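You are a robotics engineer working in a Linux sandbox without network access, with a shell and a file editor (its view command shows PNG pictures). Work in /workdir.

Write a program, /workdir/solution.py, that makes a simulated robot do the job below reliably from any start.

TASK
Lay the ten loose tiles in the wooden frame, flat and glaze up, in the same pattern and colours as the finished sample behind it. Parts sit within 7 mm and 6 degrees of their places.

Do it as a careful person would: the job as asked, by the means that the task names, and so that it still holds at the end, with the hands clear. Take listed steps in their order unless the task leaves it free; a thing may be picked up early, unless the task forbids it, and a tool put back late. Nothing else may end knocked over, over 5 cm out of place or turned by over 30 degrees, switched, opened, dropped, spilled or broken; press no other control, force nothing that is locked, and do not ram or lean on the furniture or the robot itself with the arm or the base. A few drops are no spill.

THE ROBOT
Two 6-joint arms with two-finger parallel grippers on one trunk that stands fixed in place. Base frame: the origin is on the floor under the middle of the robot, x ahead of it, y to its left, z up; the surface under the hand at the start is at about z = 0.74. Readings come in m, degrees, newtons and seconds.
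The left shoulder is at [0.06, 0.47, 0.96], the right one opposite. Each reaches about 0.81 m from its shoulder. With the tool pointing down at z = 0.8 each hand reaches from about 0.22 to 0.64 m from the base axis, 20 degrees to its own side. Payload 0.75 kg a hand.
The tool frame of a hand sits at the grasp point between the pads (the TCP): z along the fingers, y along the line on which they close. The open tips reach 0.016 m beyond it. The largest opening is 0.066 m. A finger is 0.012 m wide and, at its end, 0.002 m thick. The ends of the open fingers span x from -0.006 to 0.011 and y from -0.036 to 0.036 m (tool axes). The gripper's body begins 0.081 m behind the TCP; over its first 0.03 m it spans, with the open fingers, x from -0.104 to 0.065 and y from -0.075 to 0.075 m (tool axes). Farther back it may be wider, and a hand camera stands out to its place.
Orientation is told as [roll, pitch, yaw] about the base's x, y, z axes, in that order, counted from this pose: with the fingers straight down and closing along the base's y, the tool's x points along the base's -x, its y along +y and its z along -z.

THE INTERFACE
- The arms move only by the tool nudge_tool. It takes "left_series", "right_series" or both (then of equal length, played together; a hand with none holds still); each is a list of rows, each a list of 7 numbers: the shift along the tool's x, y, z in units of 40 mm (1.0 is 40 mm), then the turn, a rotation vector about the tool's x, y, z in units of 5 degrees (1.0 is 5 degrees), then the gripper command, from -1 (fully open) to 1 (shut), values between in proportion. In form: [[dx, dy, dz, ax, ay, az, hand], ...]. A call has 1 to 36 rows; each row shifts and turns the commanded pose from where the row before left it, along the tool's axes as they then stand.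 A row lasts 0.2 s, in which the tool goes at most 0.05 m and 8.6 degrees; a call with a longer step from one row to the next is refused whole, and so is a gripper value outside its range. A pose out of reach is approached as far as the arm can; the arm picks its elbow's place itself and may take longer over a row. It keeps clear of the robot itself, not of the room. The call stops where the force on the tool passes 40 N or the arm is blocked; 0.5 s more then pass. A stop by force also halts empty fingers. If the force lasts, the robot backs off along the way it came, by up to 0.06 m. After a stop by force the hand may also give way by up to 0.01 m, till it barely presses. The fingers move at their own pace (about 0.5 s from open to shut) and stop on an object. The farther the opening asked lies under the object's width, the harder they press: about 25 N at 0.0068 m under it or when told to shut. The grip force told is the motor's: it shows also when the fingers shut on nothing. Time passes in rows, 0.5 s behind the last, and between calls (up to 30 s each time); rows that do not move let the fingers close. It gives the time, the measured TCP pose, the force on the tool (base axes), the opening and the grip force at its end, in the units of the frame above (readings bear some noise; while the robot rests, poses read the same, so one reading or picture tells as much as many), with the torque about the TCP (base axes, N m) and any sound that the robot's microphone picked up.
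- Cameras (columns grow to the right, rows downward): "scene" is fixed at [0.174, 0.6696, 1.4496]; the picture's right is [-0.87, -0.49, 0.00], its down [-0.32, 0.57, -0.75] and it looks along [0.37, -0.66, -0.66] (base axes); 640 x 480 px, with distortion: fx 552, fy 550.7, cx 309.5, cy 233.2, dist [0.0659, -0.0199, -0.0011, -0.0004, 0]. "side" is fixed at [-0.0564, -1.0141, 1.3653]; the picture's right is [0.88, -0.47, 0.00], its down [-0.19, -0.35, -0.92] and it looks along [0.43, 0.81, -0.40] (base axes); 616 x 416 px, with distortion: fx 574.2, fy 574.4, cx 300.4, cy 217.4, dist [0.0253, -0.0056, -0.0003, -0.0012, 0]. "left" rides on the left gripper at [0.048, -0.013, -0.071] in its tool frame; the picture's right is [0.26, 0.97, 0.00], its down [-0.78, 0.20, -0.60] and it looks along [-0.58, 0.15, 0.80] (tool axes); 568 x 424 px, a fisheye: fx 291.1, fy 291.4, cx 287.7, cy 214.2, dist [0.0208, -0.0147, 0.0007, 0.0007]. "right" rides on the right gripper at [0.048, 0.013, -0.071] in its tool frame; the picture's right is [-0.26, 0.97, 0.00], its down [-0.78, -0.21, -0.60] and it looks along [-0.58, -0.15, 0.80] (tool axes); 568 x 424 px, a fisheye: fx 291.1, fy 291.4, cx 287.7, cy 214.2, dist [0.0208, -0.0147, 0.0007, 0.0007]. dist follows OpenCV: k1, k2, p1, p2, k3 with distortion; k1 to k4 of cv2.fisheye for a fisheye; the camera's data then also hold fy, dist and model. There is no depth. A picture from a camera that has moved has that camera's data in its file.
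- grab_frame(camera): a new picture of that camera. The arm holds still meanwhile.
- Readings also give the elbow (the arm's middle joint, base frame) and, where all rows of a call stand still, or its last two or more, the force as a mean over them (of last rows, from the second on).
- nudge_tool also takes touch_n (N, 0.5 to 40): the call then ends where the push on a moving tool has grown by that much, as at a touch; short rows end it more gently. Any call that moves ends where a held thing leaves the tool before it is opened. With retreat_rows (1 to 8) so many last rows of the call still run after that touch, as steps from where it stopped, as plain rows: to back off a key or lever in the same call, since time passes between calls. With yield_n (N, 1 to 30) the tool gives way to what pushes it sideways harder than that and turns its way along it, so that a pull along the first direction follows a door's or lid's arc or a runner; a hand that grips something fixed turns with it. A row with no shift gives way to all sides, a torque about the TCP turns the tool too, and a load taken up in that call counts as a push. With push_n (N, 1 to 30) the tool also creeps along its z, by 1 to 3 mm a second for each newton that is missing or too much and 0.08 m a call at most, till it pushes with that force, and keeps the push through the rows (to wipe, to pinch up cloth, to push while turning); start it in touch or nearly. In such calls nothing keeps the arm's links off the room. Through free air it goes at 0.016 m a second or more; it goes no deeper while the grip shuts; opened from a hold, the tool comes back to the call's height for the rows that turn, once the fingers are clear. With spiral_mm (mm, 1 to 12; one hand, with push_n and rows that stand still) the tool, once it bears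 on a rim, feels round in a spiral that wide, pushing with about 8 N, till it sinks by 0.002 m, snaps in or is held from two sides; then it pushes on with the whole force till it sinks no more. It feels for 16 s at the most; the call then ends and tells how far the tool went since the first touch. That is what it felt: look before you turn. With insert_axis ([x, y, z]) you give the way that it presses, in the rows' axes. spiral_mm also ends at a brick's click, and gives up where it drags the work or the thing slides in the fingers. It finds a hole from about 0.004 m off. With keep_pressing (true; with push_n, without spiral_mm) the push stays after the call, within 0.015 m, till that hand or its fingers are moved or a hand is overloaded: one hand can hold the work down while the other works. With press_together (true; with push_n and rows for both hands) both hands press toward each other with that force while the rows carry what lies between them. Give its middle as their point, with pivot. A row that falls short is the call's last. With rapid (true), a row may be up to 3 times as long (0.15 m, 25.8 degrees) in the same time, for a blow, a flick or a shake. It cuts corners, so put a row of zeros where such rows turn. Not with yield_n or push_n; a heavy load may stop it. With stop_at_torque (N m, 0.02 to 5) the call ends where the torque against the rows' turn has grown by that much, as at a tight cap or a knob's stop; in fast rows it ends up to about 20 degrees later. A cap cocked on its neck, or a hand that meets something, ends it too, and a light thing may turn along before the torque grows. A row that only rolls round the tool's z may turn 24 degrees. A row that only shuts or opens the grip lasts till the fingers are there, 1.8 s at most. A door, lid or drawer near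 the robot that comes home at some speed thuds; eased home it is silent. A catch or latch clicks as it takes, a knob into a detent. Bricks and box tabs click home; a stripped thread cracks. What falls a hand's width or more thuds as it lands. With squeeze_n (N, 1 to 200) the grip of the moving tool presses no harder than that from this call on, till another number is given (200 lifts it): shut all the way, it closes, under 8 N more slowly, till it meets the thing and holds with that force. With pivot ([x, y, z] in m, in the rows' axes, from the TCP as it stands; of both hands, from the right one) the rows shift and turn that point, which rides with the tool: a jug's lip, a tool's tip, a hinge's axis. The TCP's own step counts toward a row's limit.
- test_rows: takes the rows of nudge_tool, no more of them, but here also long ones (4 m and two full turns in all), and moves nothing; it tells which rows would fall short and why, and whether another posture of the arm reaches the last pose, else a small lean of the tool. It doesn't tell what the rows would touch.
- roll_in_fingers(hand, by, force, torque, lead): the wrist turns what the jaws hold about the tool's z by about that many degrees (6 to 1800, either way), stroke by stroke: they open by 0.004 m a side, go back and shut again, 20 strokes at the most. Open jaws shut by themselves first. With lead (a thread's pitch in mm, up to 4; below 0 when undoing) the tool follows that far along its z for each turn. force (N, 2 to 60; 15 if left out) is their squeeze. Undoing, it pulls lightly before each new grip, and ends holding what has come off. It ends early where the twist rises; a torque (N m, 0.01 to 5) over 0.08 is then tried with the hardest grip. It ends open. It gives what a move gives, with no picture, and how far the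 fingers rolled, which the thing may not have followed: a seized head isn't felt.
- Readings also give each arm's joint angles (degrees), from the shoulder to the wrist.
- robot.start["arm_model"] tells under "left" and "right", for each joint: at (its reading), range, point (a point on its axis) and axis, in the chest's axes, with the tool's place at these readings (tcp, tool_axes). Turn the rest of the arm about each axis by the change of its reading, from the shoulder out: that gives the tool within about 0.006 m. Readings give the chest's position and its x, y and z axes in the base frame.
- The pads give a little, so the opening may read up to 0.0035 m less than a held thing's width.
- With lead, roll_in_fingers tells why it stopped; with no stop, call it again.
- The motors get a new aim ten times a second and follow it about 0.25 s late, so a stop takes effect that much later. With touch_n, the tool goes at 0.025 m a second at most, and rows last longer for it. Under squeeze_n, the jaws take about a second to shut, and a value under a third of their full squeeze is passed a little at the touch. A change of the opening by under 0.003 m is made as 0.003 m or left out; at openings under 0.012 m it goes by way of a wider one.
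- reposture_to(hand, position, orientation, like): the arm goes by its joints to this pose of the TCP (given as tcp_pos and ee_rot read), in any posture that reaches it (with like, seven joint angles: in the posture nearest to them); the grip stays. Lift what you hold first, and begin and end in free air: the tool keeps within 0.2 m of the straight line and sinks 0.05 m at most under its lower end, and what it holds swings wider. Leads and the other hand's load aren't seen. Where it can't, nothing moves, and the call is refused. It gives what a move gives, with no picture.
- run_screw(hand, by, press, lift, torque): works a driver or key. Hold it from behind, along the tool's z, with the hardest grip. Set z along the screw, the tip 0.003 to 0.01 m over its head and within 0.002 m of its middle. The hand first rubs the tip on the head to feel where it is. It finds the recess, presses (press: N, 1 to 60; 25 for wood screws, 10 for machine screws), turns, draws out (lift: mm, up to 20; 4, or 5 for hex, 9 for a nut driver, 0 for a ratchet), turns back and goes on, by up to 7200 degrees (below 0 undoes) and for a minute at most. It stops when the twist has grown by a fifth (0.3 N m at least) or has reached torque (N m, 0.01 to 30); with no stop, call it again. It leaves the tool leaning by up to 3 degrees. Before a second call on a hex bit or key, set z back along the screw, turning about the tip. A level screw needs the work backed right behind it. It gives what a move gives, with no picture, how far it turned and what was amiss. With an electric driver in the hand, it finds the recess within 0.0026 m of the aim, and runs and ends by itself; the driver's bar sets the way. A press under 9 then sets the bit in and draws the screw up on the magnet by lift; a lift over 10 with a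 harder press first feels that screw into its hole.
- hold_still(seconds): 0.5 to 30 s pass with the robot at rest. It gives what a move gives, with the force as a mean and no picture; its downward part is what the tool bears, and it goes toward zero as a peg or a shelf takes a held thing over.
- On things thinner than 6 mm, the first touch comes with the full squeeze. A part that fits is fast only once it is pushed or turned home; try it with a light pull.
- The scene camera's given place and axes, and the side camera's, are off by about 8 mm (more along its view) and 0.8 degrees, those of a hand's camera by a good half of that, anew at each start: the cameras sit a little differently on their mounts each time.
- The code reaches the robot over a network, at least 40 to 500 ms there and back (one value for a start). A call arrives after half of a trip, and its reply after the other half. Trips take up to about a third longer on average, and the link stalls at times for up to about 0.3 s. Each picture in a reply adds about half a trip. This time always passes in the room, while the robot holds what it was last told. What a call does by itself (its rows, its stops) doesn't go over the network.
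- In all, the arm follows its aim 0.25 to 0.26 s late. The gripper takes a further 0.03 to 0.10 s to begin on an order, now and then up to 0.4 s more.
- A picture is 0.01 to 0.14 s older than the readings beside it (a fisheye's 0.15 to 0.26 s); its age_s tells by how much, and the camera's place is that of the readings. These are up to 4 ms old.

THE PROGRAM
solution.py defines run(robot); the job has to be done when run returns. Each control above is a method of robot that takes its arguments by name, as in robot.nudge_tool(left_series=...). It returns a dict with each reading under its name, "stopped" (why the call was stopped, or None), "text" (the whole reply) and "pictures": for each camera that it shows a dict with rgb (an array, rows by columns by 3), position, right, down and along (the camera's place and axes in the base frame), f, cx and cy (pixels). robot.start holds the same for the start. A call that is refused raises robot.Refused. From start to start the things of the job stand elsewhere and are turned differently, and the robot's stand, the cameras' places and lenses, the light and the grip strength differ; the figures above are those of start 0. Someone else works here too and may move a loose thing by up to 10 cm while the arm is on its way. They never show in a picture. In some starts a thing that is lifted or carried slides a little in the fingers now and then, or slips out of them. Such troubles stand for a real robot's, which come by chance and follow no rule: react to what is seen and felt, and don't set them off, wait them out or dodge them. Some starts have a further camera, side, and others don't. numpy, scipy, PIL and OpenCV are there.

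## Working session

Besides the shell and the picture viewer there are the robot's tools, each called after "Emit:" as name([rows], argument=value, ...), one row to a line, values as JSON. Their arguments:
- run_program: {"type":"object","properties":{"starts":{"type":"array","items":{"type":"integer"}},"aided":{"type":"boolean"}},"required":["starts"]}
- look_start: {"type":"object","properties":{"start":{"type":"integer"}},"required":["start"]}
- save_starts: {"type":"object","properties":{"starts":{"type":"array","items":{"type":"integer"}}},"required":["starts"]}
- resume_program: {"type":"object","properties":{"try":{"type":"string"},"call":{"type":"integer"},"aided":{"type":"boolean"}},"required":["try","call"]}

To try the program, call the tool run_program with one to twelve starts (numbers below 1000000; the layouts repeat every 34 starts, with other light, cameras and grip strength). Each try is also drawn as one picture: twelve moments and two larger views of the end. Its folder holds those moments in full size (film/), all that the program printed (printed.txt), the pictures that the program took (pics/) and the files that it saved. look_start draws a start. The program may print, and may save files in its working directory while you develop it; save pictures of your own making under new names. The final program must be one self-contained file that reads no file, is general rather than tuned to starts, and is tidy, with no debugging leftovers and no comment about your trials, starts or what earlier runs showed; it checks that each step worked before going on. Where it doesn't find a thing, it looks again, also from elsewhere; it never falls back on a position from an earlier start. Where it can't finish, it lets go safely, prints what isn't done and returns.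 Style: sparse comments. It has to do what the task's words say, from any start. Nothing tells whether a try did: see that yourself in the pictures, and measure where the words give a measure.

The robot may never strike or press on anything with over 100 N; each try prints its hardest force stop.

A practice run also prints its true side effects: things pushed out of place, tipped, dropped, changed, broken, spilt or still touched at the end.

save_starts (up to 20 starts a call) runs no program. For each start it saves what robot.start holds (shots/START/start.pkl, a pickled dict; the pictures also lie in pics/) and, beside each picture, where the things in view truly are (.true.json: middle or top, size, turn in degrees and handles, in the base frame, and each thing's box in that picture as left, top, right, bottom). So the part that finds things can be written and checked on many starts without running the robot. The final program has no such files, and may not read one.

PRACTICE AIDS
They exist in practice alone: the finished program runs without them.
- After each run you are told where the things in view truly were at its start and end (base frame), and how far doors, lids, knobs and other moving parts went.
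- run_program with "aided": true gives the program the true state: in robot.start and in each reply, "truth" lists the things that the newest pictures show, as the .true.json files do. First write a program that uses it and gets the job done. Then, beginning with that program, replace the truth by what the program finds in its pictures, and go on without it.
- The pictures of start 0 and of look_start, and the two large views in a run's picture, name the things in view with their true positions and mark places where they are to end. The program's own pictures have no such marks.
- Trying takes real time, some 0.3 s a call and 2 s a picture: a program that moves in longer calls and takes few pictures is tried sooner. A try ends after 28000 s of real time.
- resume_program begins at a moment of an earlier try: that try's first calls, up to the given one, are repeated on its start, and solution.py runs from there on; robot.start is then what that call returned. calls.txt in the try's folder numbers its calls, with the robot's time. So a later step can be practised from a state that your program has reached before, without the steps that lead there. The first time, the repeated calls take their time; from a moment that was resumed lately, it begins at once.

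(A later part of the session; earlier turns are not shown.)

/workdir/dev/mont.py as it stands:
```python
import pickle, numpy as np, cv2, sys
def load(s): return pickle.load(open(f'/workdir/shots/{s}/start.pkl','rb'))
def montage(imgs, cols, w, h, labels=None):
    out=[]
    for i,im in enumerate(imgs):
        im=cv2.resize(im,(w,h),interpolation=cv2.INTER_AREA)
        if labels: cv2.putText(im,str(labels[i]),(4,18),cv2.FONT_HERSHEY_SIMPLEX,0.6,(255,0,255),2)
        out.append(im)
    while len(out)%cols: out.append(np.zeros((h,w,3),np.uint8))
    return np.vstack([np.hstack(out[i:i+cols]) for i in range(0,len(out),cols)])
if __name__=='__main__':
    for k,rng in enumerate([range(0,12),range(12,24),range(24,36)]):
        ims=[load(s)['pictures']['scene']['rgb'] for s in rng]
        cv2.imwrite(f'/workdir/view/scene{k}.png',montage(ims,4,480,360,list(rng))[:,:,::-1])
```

View /workdir/view/scene0.png

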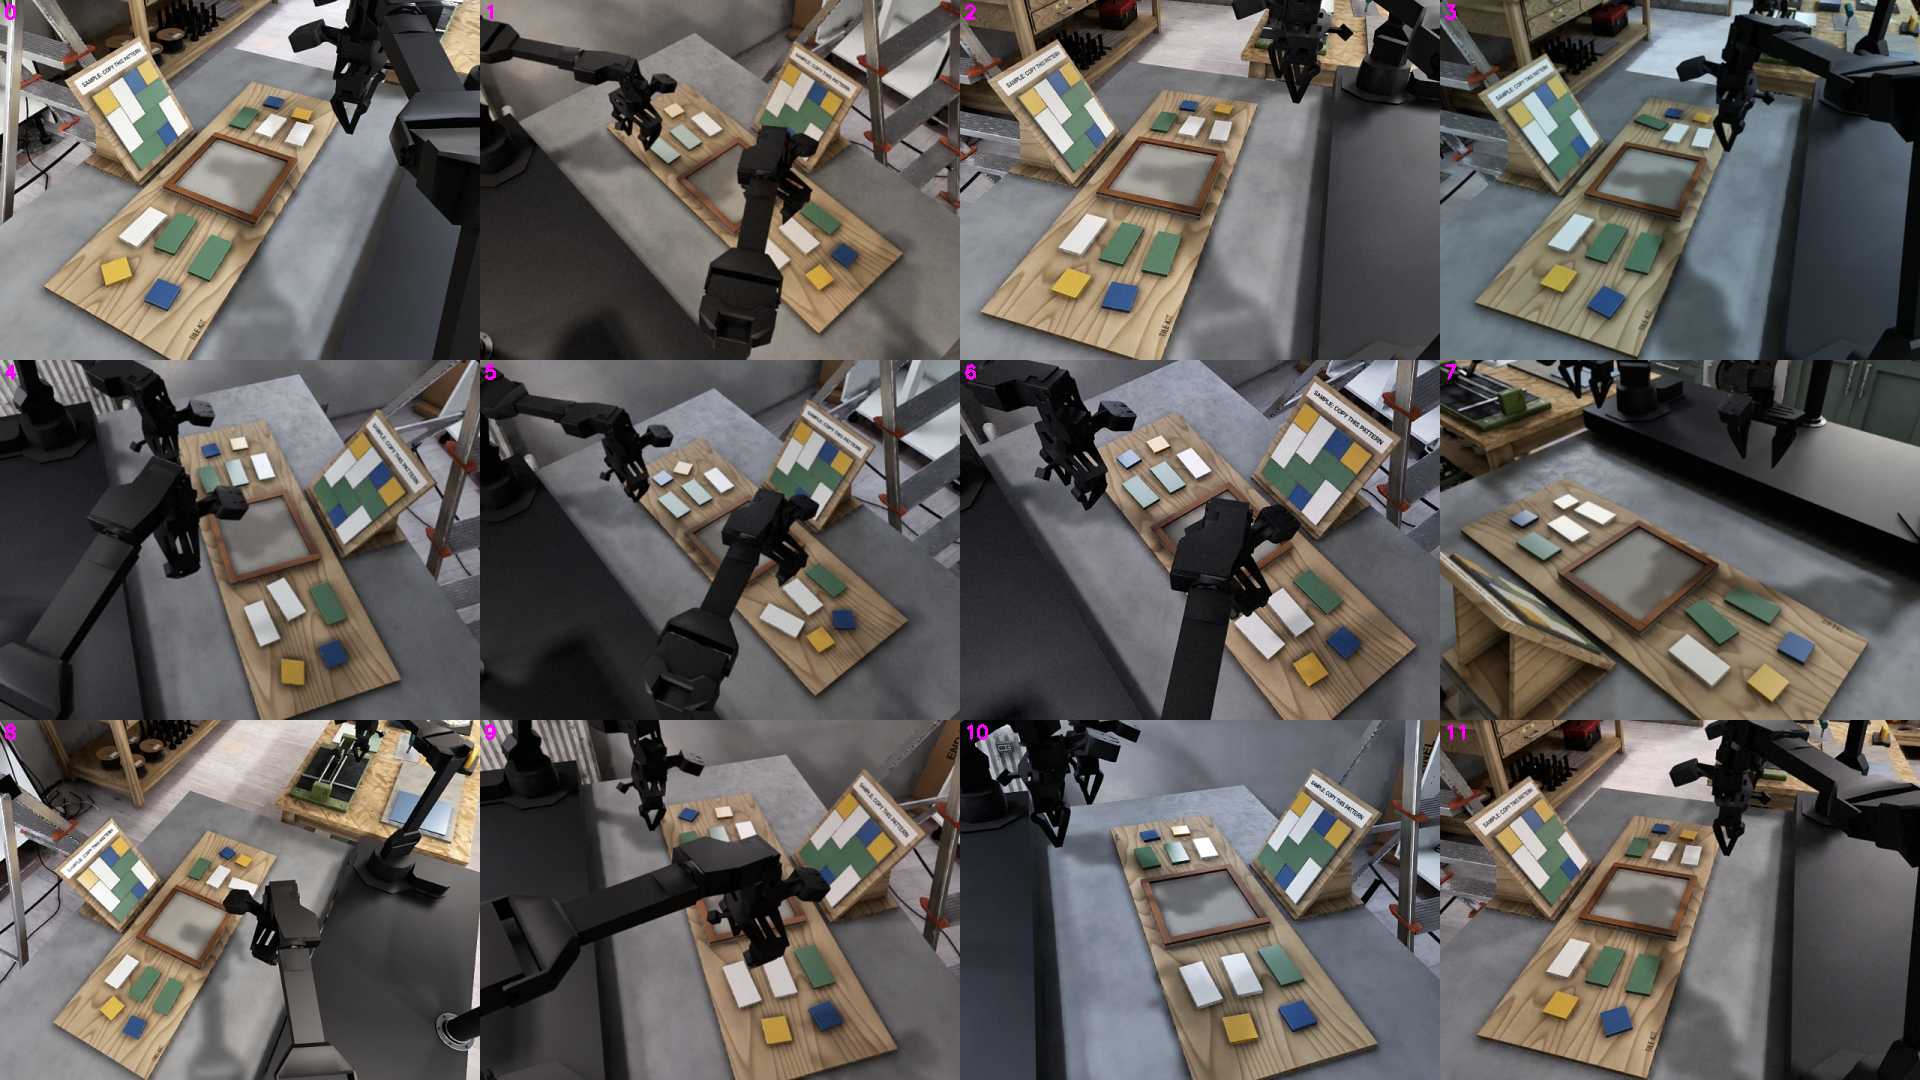

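View /workdir/view/scene1.png

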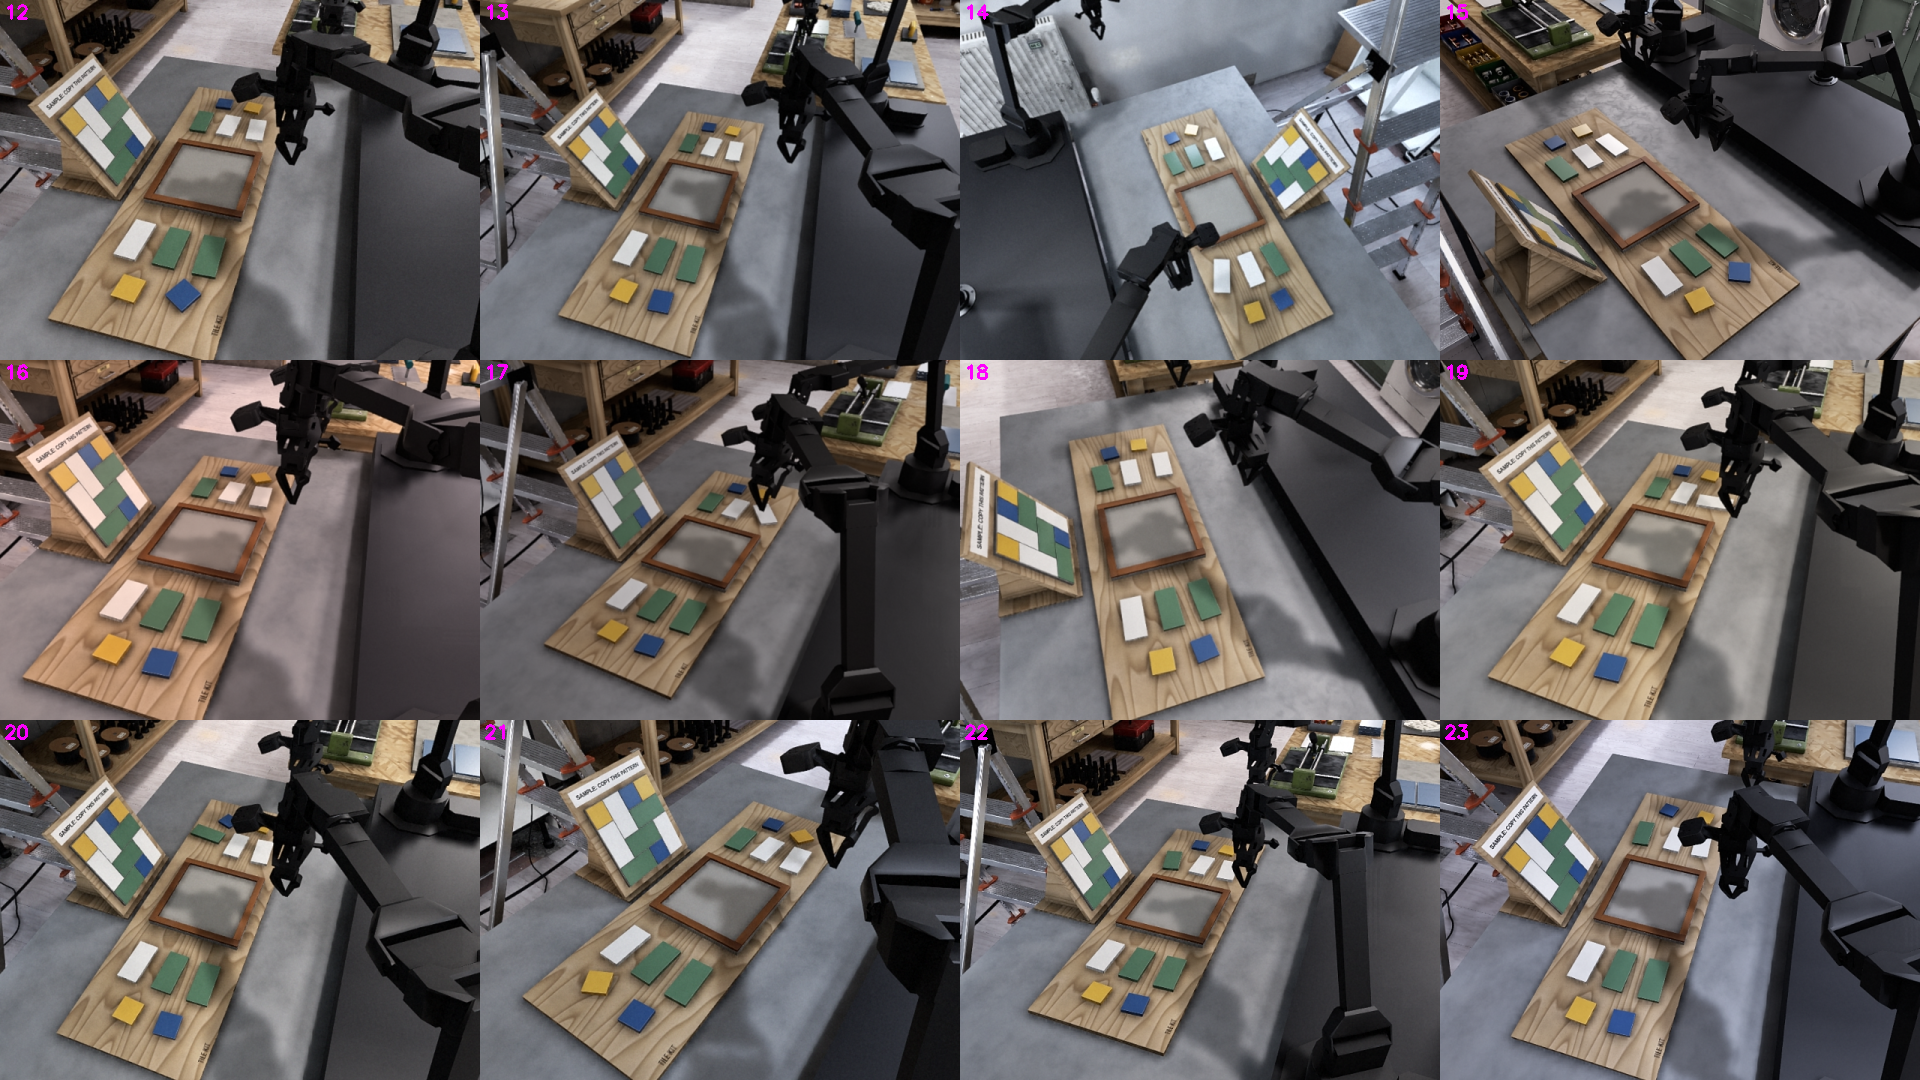

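View /workdir/view/scene2.png

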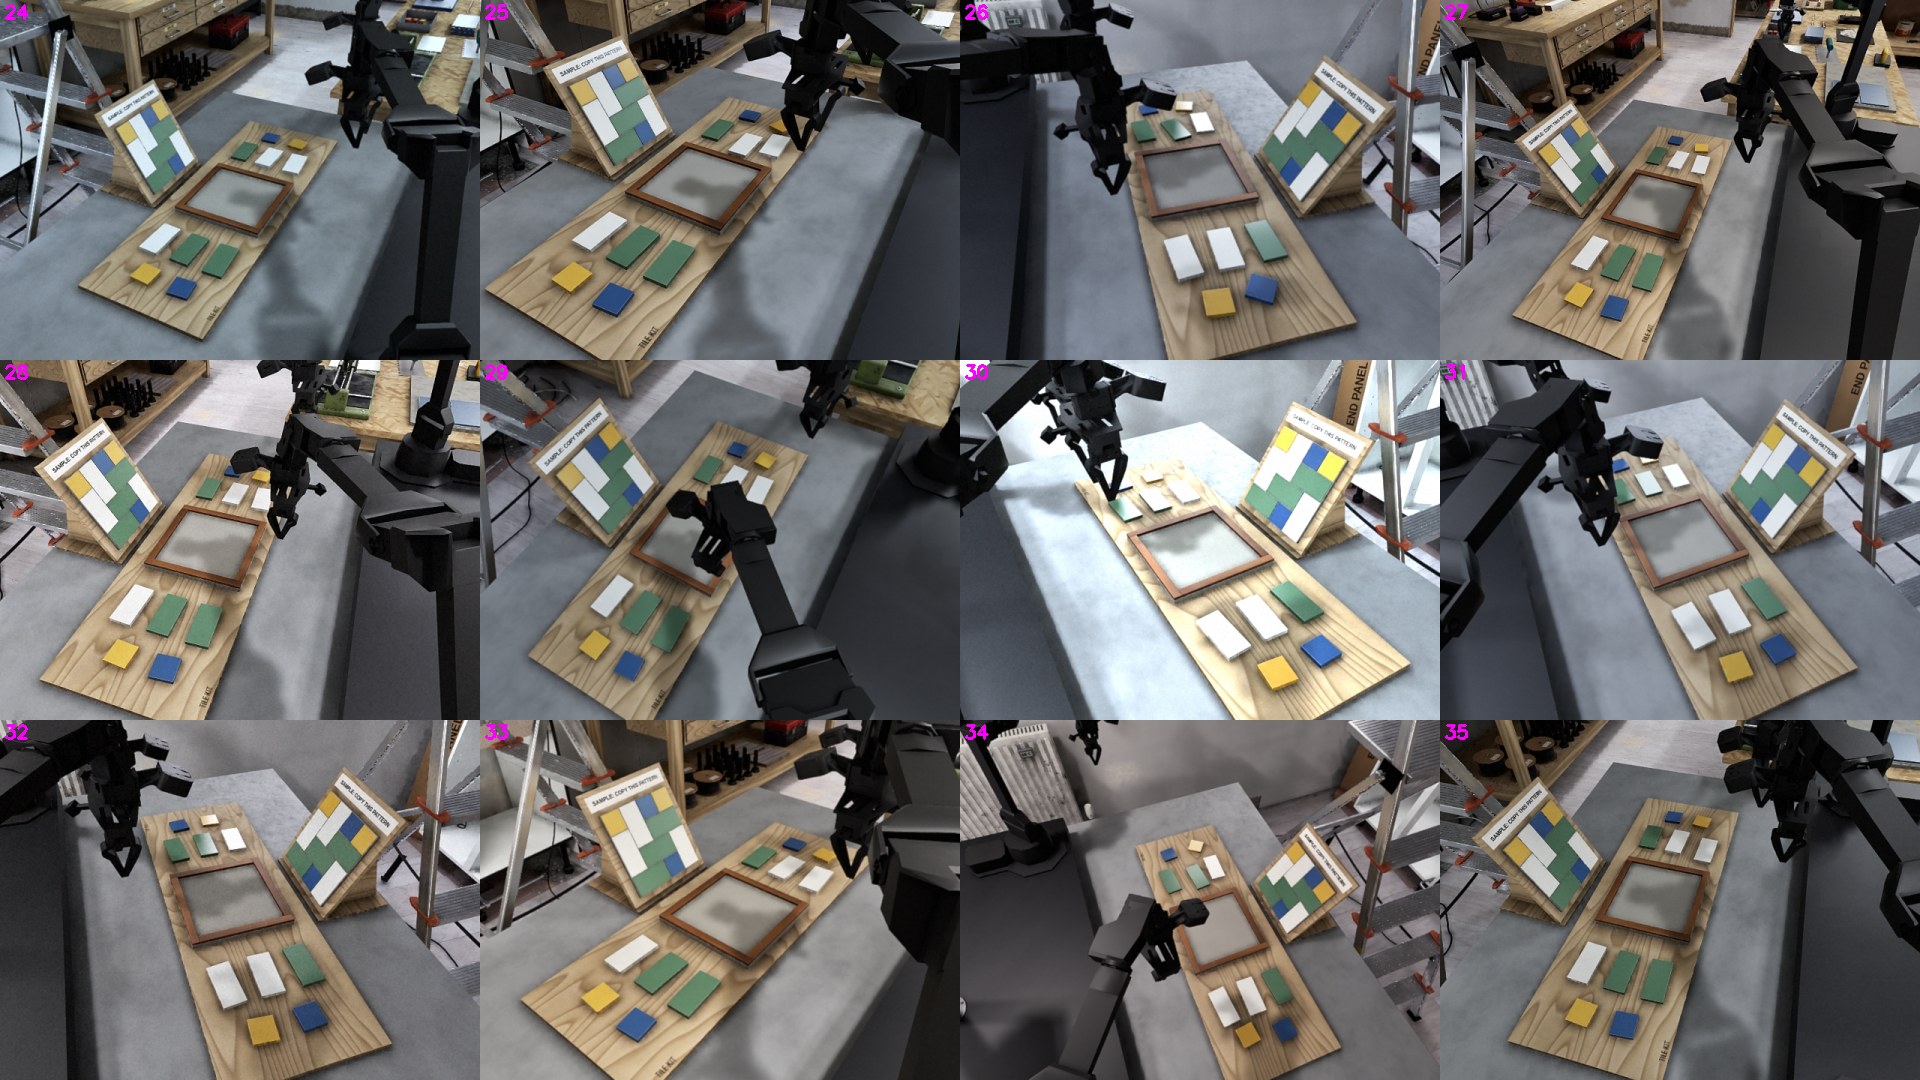

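```bash
cd /workdir; python3 - <<'EOF'
import json,pickle,numpy as np,glob
seen={}
for s in range(40):
    al={}
    for f in glob.glob(f'/workdir/shots/{s}/pics/*.true.json'):
        for x in json.load(open(f))['things']:
            al[(x['name'],tuple(x['centre']))]=x
    for k,x in al.items():
        if x['name'] not in ('wooden frame','tile kit board','oblong tile','square tile'):
            if x['name'] not in seen: print(s,x)
            seen.setdefault(x['name'],[]).append((s,x['centre'],x['yaw']))
    if s<34:
        ts=[x for x in al.values() if x['name'] in('oblong tile','square tile')]
        ts.sort(key=lambda x:(x['name'],x['centre'][1]>0,x['centre'][0]))
        print(s,' '.join('(%d,%d,%d)'%(x['centre'][0]*1000,x['centre'][1]*1000,x['yaw']) for x in ts), set(x['centre'][2] for x in ts))
print(seen)
EOF
```

```text
0 (465,-225,-86) (550,-225,-92) (635,-225,-88) (465,245,-87) (563,227,-85) (635,245,-93) (495,-317,95) (595,-340,-87) (500,360,-85) (610,362,53) {0.757}
1 (457,-209,-91) (550,-225,-92) (635,-225,-88) (465,245,-87) (550,245,-91) (635,245,-93) (500,-340,-96) (595,-340,-87) (500,360,-85) (595,360,-94) {0.757}
2 (465,-225,-86) (550,-225,-92) (635,-225,-88) (465,245,-87) (550,245,-91) (635,245,-93) (488,-350,176) (595,-340,-87) (500,360,-85) (595,360,-94) {0.757}
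3 (465,-225,-86) (550,-225,-92) (645,-261,-14) (465,245,-87) (550,245,-91) (635,245,-93) (500,-340,-96) (595,-340,-87) (486,377,170) (595,360,-94) {0.757}
4 (465,-225,-86) (543,-185,-80) (635,-225,-88) (465,245,-87) (550,245,-91) (635,245,-93) (493,-350,-23) (595,-340,-87) (500,360,-85) (595,360,-94) {0.757}
5 (462,-294,-69) (550,-275,-92) (635,-275,-88) (465,195,-87) (550,195,-91) (635,195,-93) (500,-390,-96) (585,-385,144) (500,310,-85) (577,307,33) {0.757}
6 (465,-225,-86) (550,-225,-92) (635,-225,-88) (465,245,-87) (550,245,-91) (635,245,-93) (500,-340,-96) (595,-340,-87) (500,360,-85) (595,360,-94) {0.757}
7 (465,-225,-86) (550,-225,-92) (635,-225,-88) (465,245,-87) (552,210,78) (635,245,-93) (482,-319,-4) (595,-340,-87) (500,360,-85) (595,360,-94) {0.757}
8 {'name': 'tile backer board', 'centre': [0.0, -0.95, 0.83], 'size': [0.46, 0.26, 0.021], 'yaw': 90.0, 'tilt': 0, 'foot_top_z': [0.82, 0.841]}
8 (497,-225,-175) (600,-225,-92) (685,-225,-88) (515,245,-87) (600,245,-91) (685,245,-93) (550,-340,-96) (626,-348,74) (550,360,-85) (639,346,-100) {0.757}
9 (465,-275,-86) (550,-275,-92) (635,-275,-88) (465,195,-87) (550,195,-91) (635,195,-93) (500,-390,-96) (608,-387,8) (486,330,-41) (595,310,-94) {0.757}
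10 (465,-225,-86) (550,-225,-92) (635,-225,-88) (465,245,-87) (550,245,-91) (635,245,-93) (500,-340,-96) (609,-345,-177) (500,360,-85) (595,360,-94) {0.757}
11 (465,-225,-86) (550,-225,-92) (635,-225,-88) (465,245,-87) (550,245,-91) (635,245,-93) (500,-340,-96) (598,-356,-88) (481,365,125) (595,360,-94) {0.757}
12 (465,-225,-86) (550,-225,-92) (635,-225,-88) (465,245,-87) (550,245,-91) (635,245,-93) (500,-340,-96) (595,-340,-87) (487,346,-29) (595,360,-94) {0.757}
13 (465,-225,-86) (550,-225,-92) (635,-225,-88) (465,245,-87) (550,245,-91) (635,245,-93) (500,-340,-96) (595,-340,-87) (500,360,-85) (595,360,-94) {0.757}
14 (506,-209,65) (600,-225,-92) (685,-225,-88) (515,245,-87) (600,245,-91) (685,245,-93) (550,-340,-96) (645,-340,-87) (550,360,-85) (639,368,-35) {0.757}
15 {'name': 'finished sample', 'centre': [0.827, 0.04, 0.868], 'size': [0.25, 0.19, 0.256], 'yaw': -90.0, 'tilt': 0, 'foot_top_z': [0.74, 0.996], 'box': [56, 261, 266, 465]}
15 (465,-225,-86) (550,-225,-92) (635,-225,-88) (465,245,-87) (550,245,-91) (635,245,-93) (500,-340,-96) (595,-340,-87) (487,347,136) (609,347,-12) {0.757}
16 (465,-225,-86) (550,-225,-92) (635,-225,-88) (465,245,-87) (550,245,-91) (635,245,-93) (491,-331,125) (595,-340,-87) (500,360,-85) (595,360,-94) {0.757}
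17 (458,-235,-54) (550,-225,-92) (635,-225,-88) (465,245,-87) (550,245,-91) (635,245,-93) (500,-340,-96) (595,-340,-87) (500,360,-85) (595,360,-94) {0.757}
18 (449,-282,85) (550,-275,-92) (635,-275,-88) (465,195,-87) (550,195,-91) (635,195,-93) (500,-390,-96) (596,-377,-174) (500,310,-85) (595,310,-94) {0.757}
19 (450,-210,-175) (550,-225,-92) (635,-225,-88) (465,245,-87) (550,245,-91) (635,245,-93) (500,-340,-96) (595,-340,-87) (500,360,-85) (595,360,-94) {0.757}
20 (465,-225,-86) (550,-225,-92) (654,-246,-8) (465,245,-87) (550,245,-91) (635,245,-93) (500,-340,-96) (613,-329,157) (500,360,-85) (595,360,-94) {0.757}
21 (465,-225,-86) (550,-225,-92) (635,-225,-88) (465,245,-87) (550,245,-91) (635,245,-93) (499,-331,-34) (595,-340,-87) (500,360,-85) (613,349,27) {0.757}
22 (465,-225,-86) (550,-225,-92) (647,-220,-76) (465,245,-87) (550,245,-91) (635,245,-93) (500,-340,-96) (595,-340,-87) (500,360,-85) (595,360,-94) {0.757}
23 (465,-225,-86) (550,-225,-92) (654,-223,-84) (465,245,-87) (550,245,-91) (635,245,-93) (485,-353,172) (609,-354,-101) (500,360,-85) (595,360,-94) {0.757}
24 (515,-225,-86) (600,-225,-92) (685,-225,-88) (515,245,-87) (600,245,-91) (685,245,-93) (550,-340,-96) (645,-340,-87) (550,360,-85) (645,360,-94) {0.757}
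25 (515,-225,-86) (583,-192,-90) (685,-225,-88) (515,245,-87) (600,245,-91) (685,245,-93) (540,-327,161) (645,-340,-87) (550,360,-85) (645,360,-94) {0.757}
26 (465,-225,-86) (550,-225,-92) (635,-225,-88) (465,245,-87) (554,229,102) (635,245,-93) (500,-340,-96) (584,-332,145) (500,360,-85) (609,349,163) {0.757}
27 (465,-225,-86) (550,-225,-92) (635,-225,-88) (465,245,-87) (550,245,-91) (635,245,-93) (493,-327,-165) (604,-343,-179) (500,360,-85) (595,360,-94) {0.757}
28 (465,-275,-86) (550,-275,-92) (635,-275,-88) (465,195,-87) (550,195,-91) (635,195,-93) (500,-390,-96) (595,-390,-87) (500,310,-85) (595,310,-94) {0.757}
29 (465,-225,-86) (550,-225,-92) (635,-225,-88) (465,245,-87) (550,245,-91) (635,245,-93) (500,-340,-96) (595,-340,-87) (500,360,-85) (595,360,-94) {0.757}
30 (465,-275,-86) (550,-275,-92) (635,-275,-88) (465,195,-87) (550,195,-91) (635,195,-93) (500,-390,-96) (595,-390,-87) (500,310,-85) (595,310,-94) {0.757}
31 (465,-225,-86) (550,-225,-92) (635,-225,-88) (465,245,-87) (550,245,-91) (635,245,-93) (500,-340,-96) (595,-340,-87) (500,360,-85) (595,360,-94) {0.757}
32 (465,-225,-86) (550,-225,-92) (635,-225,-88) (465,245,-87) (550,245,-91) (635,245,-93) (500,-340,-96) (595,-340,-87) (500,360,-85) (595,360,-94) {0.757}
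33 (465,-225,-86) (550,-225,-92) (635,-225,-88) (465,245,-87) (550,245,-91) (635,245,-93) (500,-340,-96) (595,-340,-87) (500,360,-85) (595,360,-94) {0.757}
{'tile backer board': [(8, [0.0, -0.95, 0.83], 90.0), (13, [-0.05, -0.95, 0.83], 90.0)], 'finished sample': [(15, [0.827, 0.04, 0.868], -90.0)]}
```

```bash
cd /workdir; python3 - <<'EOF'
import sys; sys.path.insert(0,'dev')
from mont import *
a=load(2)['pictures']['scene']['rgb'][40:320,20:380]
b=load(18)['pictures']['scene']['rgb'][100:380,0:360]
cv2.imwrite('view/a.png',cv2.resize(np.hstack([a,b]),None,fx=2.6,fy=2.6,interpolation=cv2.INTER_CUBIC)[:,:,::-1])
ims=[];lab=[]
for s in range(6):
    for c in('left','right'):
        ims.append(load(s)['pictures'][c]['rgb']);lab.append(f'{s}{c}')
cv2.imwrite('view/b.png',montage(ims,4,480,360,lab)[:,:,::-1])
EOF
```

```text
(no output)
```

View /workdir/view/a.png

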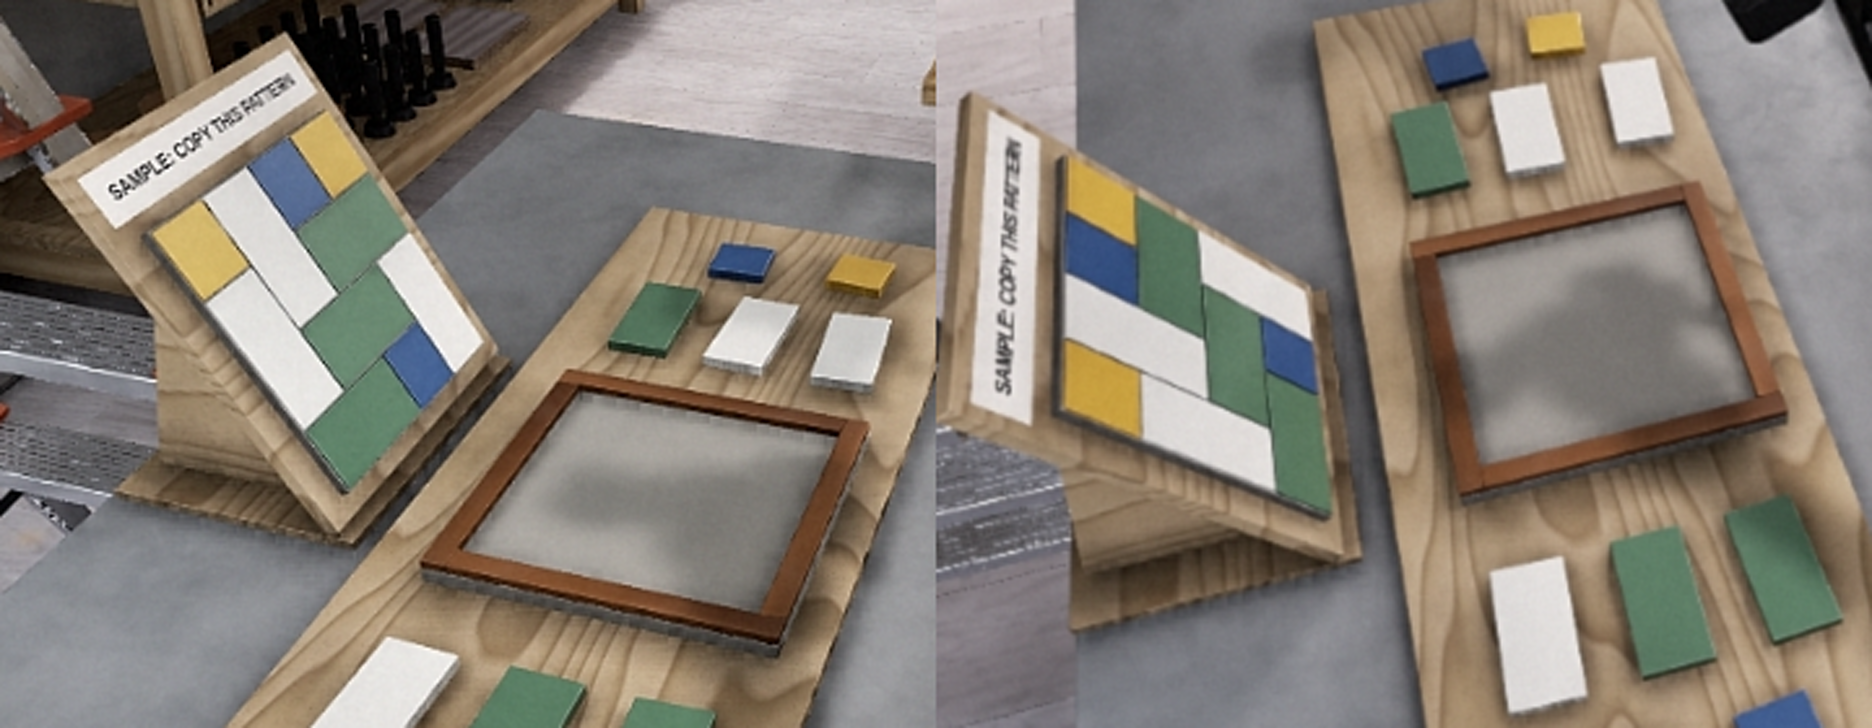

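View /workdir/view/b.png

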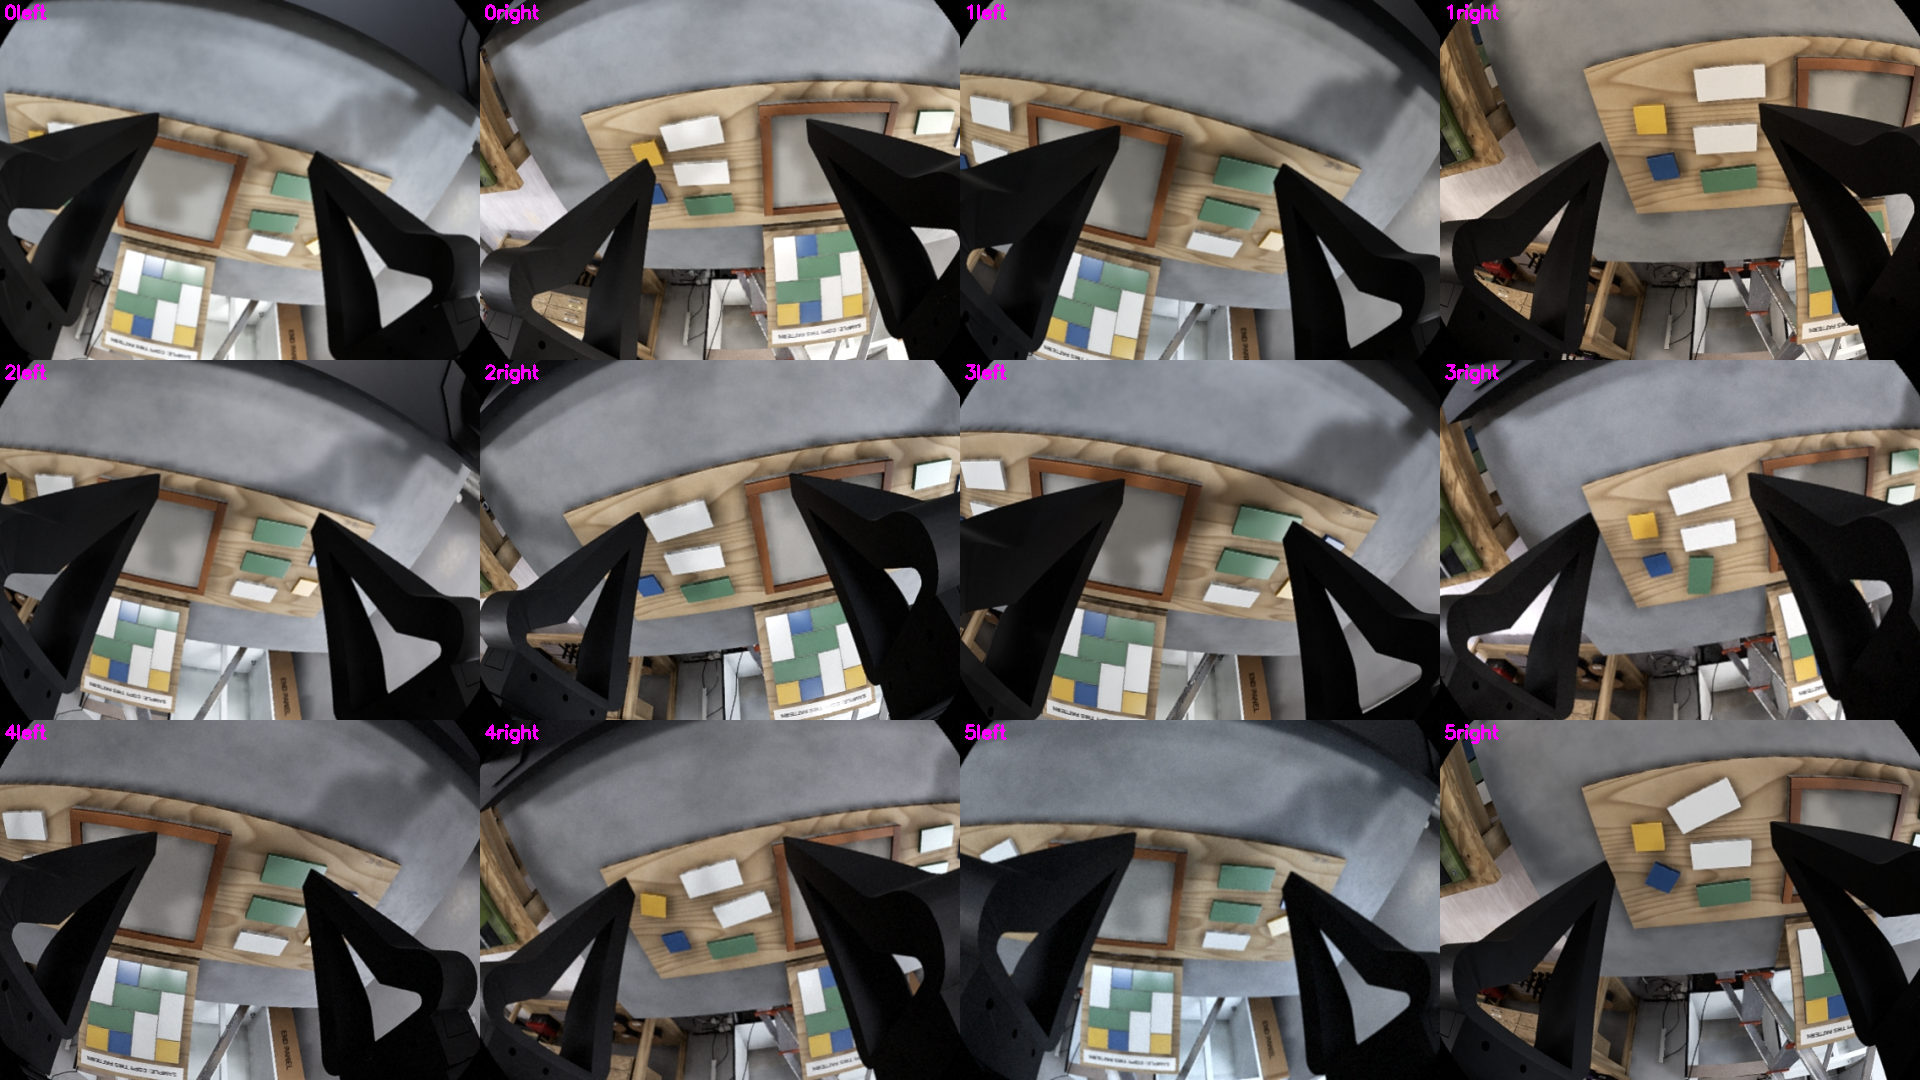

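```bash
cd /workdir; cat > solution.py <<'EOF'
import numpy as np, pickle, time, os, sys
from scipy.spatial.transform import Rotation as Rot
R0=np.diag([-1.,1,-1])
def pose(r,h):
    return np.array(r[h+'_tcp_pos']), Rot.from_euler('xyz',r[h+'_ee_rot'],degrees=True).as_matrix()@R0
def Rdown(yaw,pitch=0,roll=0): return Rot.from_euler('xyz',[roll,pitch,yaw],degrees=True).as_matrix()@R0
def rows(p0,Ra,p1,Rb,g,step=0.03,ang=6):
    rv=Rot.from_matrix(Ra.T@Rb).as_rotvec()
    n=int(max(1,np.ceil(np.linalg.norm(p1-p0)/step),np.ceil(np.degrees(np.linalg.norm(rv))/ang)))
    out=[];R=Ra
    for i in range(n):
        out.append([*(R.T@(p1-p0)/n/0.04),*(np.degrees(rv)/n/5),g])
        R=R@Rot.from_rotvec(rv/n).as_matrix()
    return [[float(x) for x in r] for r in out]
def run(robot):
    print(os.getcwd(), os.path.exists('/workdir/dev'), [m for m in dir(robot) if not m.startswith('_')])
    log=[]
    r=robot.start
    cmd={h:pose(r,h) for h in('left','right')}
    def go(h,p,R,g=-1,pic=False,**k):
        p=np.array(p,float)
        t=time.time()
        r=robot.nudge_tool(**{h+'_series':rows(*cmd[h],p,R,g)},**k)
        cmd[h]=(p,R)
        q,Q=pose(r,h)
        print(h,'cmd',p.round(4),'err',((q-p)*1000).round(1),np.degrees(Rot.from_matrix(Q@R.T).as_rotvec()).round(1),'F',r[h+'_ft_force'],'t',r['clock'],r['stopped'],list(r.get('pictures',{})),r[h+'_joint angles'],'real %.2f'%(time.time()-t))
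        if pic:
            t=time.time()
            f=robot.grab_frame(camera=h)
            print('  grab',list(f.keys()),'real %.2f'%(time.time()-t),f.get('clock'))
            log.append((h,r,f))
        return r
    r=go('left',[0.30,0.3,1.0],Rdown(0))
    print(r['text'])
    go('right',[0.40,-0.05,0.98],Rdown(0),pic=True)
    go('right',[0.45,0.0,0.92],Rdown(0),pic=True)
    go('right',[0.50,0.01,0.86],Rdown(0),pic=True)
    go('right',[0.545,0.01,0.82],Rdown(0),pic=True)
    for i in range(3): go('right',[0.545,0.01,0.82],Rdown(0))
    for i in range(1,9): go('right',[0.545+0.001*i,0.01,0.82],Rdown(0))
    for i in range(7,-4,-1): go('right',[0.545+0.001*i,0.01,0.82],Rdown(0))
    for i in range(1,7): go('right',[0.542,0.01+0.001*i,0.82],Rdown(0))
    for i in range(5,-4,-1): go('right',[0.542,0.01+0.001*i,0.82],Rdown(0))
    go('right',[0.545,0.01,0.82],Rdown(90),pic=True)
    go('right',[0.545,0.01,0.82],Rdown(0),pic=True)
    go('right',[0.545,0.01,0.82],Rdown(-90),pic=True)
    go('right',[0.545,-0.225,0.84],Rdown(-90),pic=True)
    go('right',[0.545,-0.225,0.84],Rdown(0),pic=True)
    go('right',[0.545,-0.225,0.84],Rdown(90),pic=True)
    f=robot.grab_frame(camera='scene');log.append(('scene',None,f))
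    f=robot.grab_frame(camera='side');log.append(('side',None,f))
    pickle.dump(log,open('log.pkl','wb'))
EOF
```

```text
(no output)
```

Emit:
run_program(starts=[0], aided=true)

```text
start 0: the program ran to its end; ended at 62 s after 60 calls; force stops 0; side effects: none; picture: runs/004_start0/film.png
truly, at the start (base frame, m): oblong tile middle [0.465, 0.245, 0.757], turned -87.0 degrees; square tile middle [0.5, 0.36, 0.757], turned -85.0 degrees; oblong tile middle [0.55, -0.225, 0.757], turned -92.0 degrees; oblong tile middle [0.635, 0.245, 0.757], turned -93.0 degrees; oblong tile middle [0.635, -0.225, 0.757], turned -88.0 degrees; oblong tile middle [0.465, -0.225, 0.757], turned -86.0 degrees; oblong tile middle [0.563, 0.227, 0.757], turned -85.0 degrees; square tile middle [0.61, 0.362, 0.757], turned 53.0 degrees; square tile middle [0.595, -0.34, 0.757], turned -87.0 degrees; square tile middle [0.495, -0.317, 0.757], turned 95.0 degrees; wooden frame middle [0.545, 0.01, 0.761], turned -90.0 degrees; tile kit board middle [0.555, 0.01, 0.746], turned -90.0 degrees
truly, at the end (base frame, m): oblong tile middle [0.465, 0.245, 0.757], turned -87.0 degrees; square tile middle [0.5, 0.36, 0.757], turned -85.0 degrees; oblong tile middle [0.55, -0.225, 0.757], turned -92.0 degrees; oblong tile middle [0.635, 0.245, 0.757], turned -93.0 degrees; oblong tile middle [0.635, -0.225, 0.757], turned -88.0 degrees; oblong tile middle [0.465, -0.225, 0.757], turned -86.0 degrees; oblong tile middle [0.563, 0.227, 0.757], turned -85.0 degrees; square tile middle [0.61, 0.362, 0.757], turned 53.0 degrees; square tile middle [0.595, -0.34, 0.757], turned -87.0 degrees; square tile middle [0.495, -0.317, 0.757], turned 95.0 degrees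; wooden frame middle [0.545, 0.01, 0.761], turned -90.0 degrees; tile kit board middle [0.555, 0.01, 0.746], turned -90.0 degrees
] err [-116.5  -39.4  105.2] [-1.   0.8  0. ] F [9.8, 11.3, 1.4] t 33.8 None [] [50.5, 56.8, 0.0, 23.5, 0.0, 101.0, 50.4] real 0.41
right cmd [0.542 0.012 0.82 ] err [-116.9  -39.1  105. ] [-1.   0.8  0. ] F [10.1, 11.9, 1.2] t 34.6 None [] [50.5, 56.2, 0.0, 24.7, 0.0, 100.4, 50.4] real 0.43
right cmd [0.542 0.011 0.82 ] err [-117.4  -38.7  104.7] [-1.   0.8  0. ] F [11.5, 11.4, 1.1] t 35.4 None [] [50.5, 55.4, 0.0, 26.2, 0.0, 99.6, 50.4] real 0.43
right cmd [0.542 0.01  0.82 ] err [-118.3  -38.7  105.7] [-1.1  0.8  0. ] F [9.8, 12.3, 1.0] t 36.3 None [] [50.5, 54.8, 0.0, 27.3, 0.0, 99.2, 50.4] real 0.44
right cmd [0.542 0.009 0.82 ] err [-117.9  -38.4  105.1] [-1.   0.7  0. ] F [9.7, 13.6, 1.7] t 37.1 None [] [50.4, 54.4, 0.0, 28.2, 0.0, 98.7, 50.3] real 0.42
right cmd [0.542 0.008 0.82 ] err [-118.1  -38.4  105.3] [-1.   0.8  0. ] F [10.5, 13.1, 2.4] t 37.9 None [] [50.4, 53.7, 0.0, 29.6, 0.0, 98.0, 50.3] real 0.43
right cmd [0.542 0.007 0.82 ] err [-118.1  -39.   104.9] [-1.1  0.8  0. ] F [11.0, 12.8, 0.9] t 38.8 None [] [50.3, 53.4, 0.0, 30.3, 0.0, 97.7, 50.2] real 0.68
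right cmd [0.545 0.01  0.82 ] err [-117.4  -38.9  120.7] [-0.  -0.1 -0.1] F [-7.4, -8.0, -2.1] t 42.5 None [] [50.2, 54.4, 0.0, 25.1, -0.1, 100.3, -39.7] real 1.77
  grab ['stopped', 'text', 'taken', 'truth', 'pictures'] real 0.79 None
right cmd [0.545 0.01  0.82 ] err [-116.8  -38.5  120.5] [ 0.  -0.1  0.4] F [-6.5, -7.4, -0.9] t 46.7 None [] [50.2, 55.4, 0.0, 23.3, -0.1, 101.3, 49.7] real 1.90
  grab ['stopped', 'text', 'taken', 'truth', 'pictures'] real 1.01 None
right cmd [0.545 0.01  0.82 ] err [-117.2  -38.8  115.5] [-0.4  0.3  0.4] F [-3.0, -2.7, -1.1] t 50.7 None [] [50.2, 55.7, 0.0, 23.7, 0.0, 101.1, 139.7] real 1.81
  grab ['stopped', 'text', 'taken', 'truth', 'pictures'] real 1.14 None
right cmd [ 0.545 -0.225  0.84 ] err [-115.4  -38.8  112.7] [-0.3  0.8 -0.2] F [7.5, 3.6, 0.0] t 53.1 None [] [29.1, 15.4, 0.0, 90.2, 0.2, 75.2, 119.2] real 1.11
  grab ['stopped', 'text', 'taken', 'truth', 'pictures'] real 1.23 None
right cmd [ 0.545 -0.225  0.84 ] err [-116.6  -39.3  113.2] [-0.2  0.7 -0.2] F [5.3, 2.8, -0.5] t 57.0 None [] [29.1, 15.1, 0.0, 90.6, 0.2, 75.0, 29.1] real 1.74
  grab ['stopped', 'text', 'taken', 'truth', 'pictures'] real 0.84 None
right cmd [ 0.545 -0.225  0.84 ] err [-117.   -39.3  113.2] [-0.1  0.7 -0.4] F [5.9, 3.8, -0.5] t 60.9 None [] [29.1, 15.0, 0.0, 90.7, 0.2, 74.9, -60.6] real 2.08
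  grab ['stopped', 'text', 'taken', 'truth', 'pictures'] real 1.10 None
```

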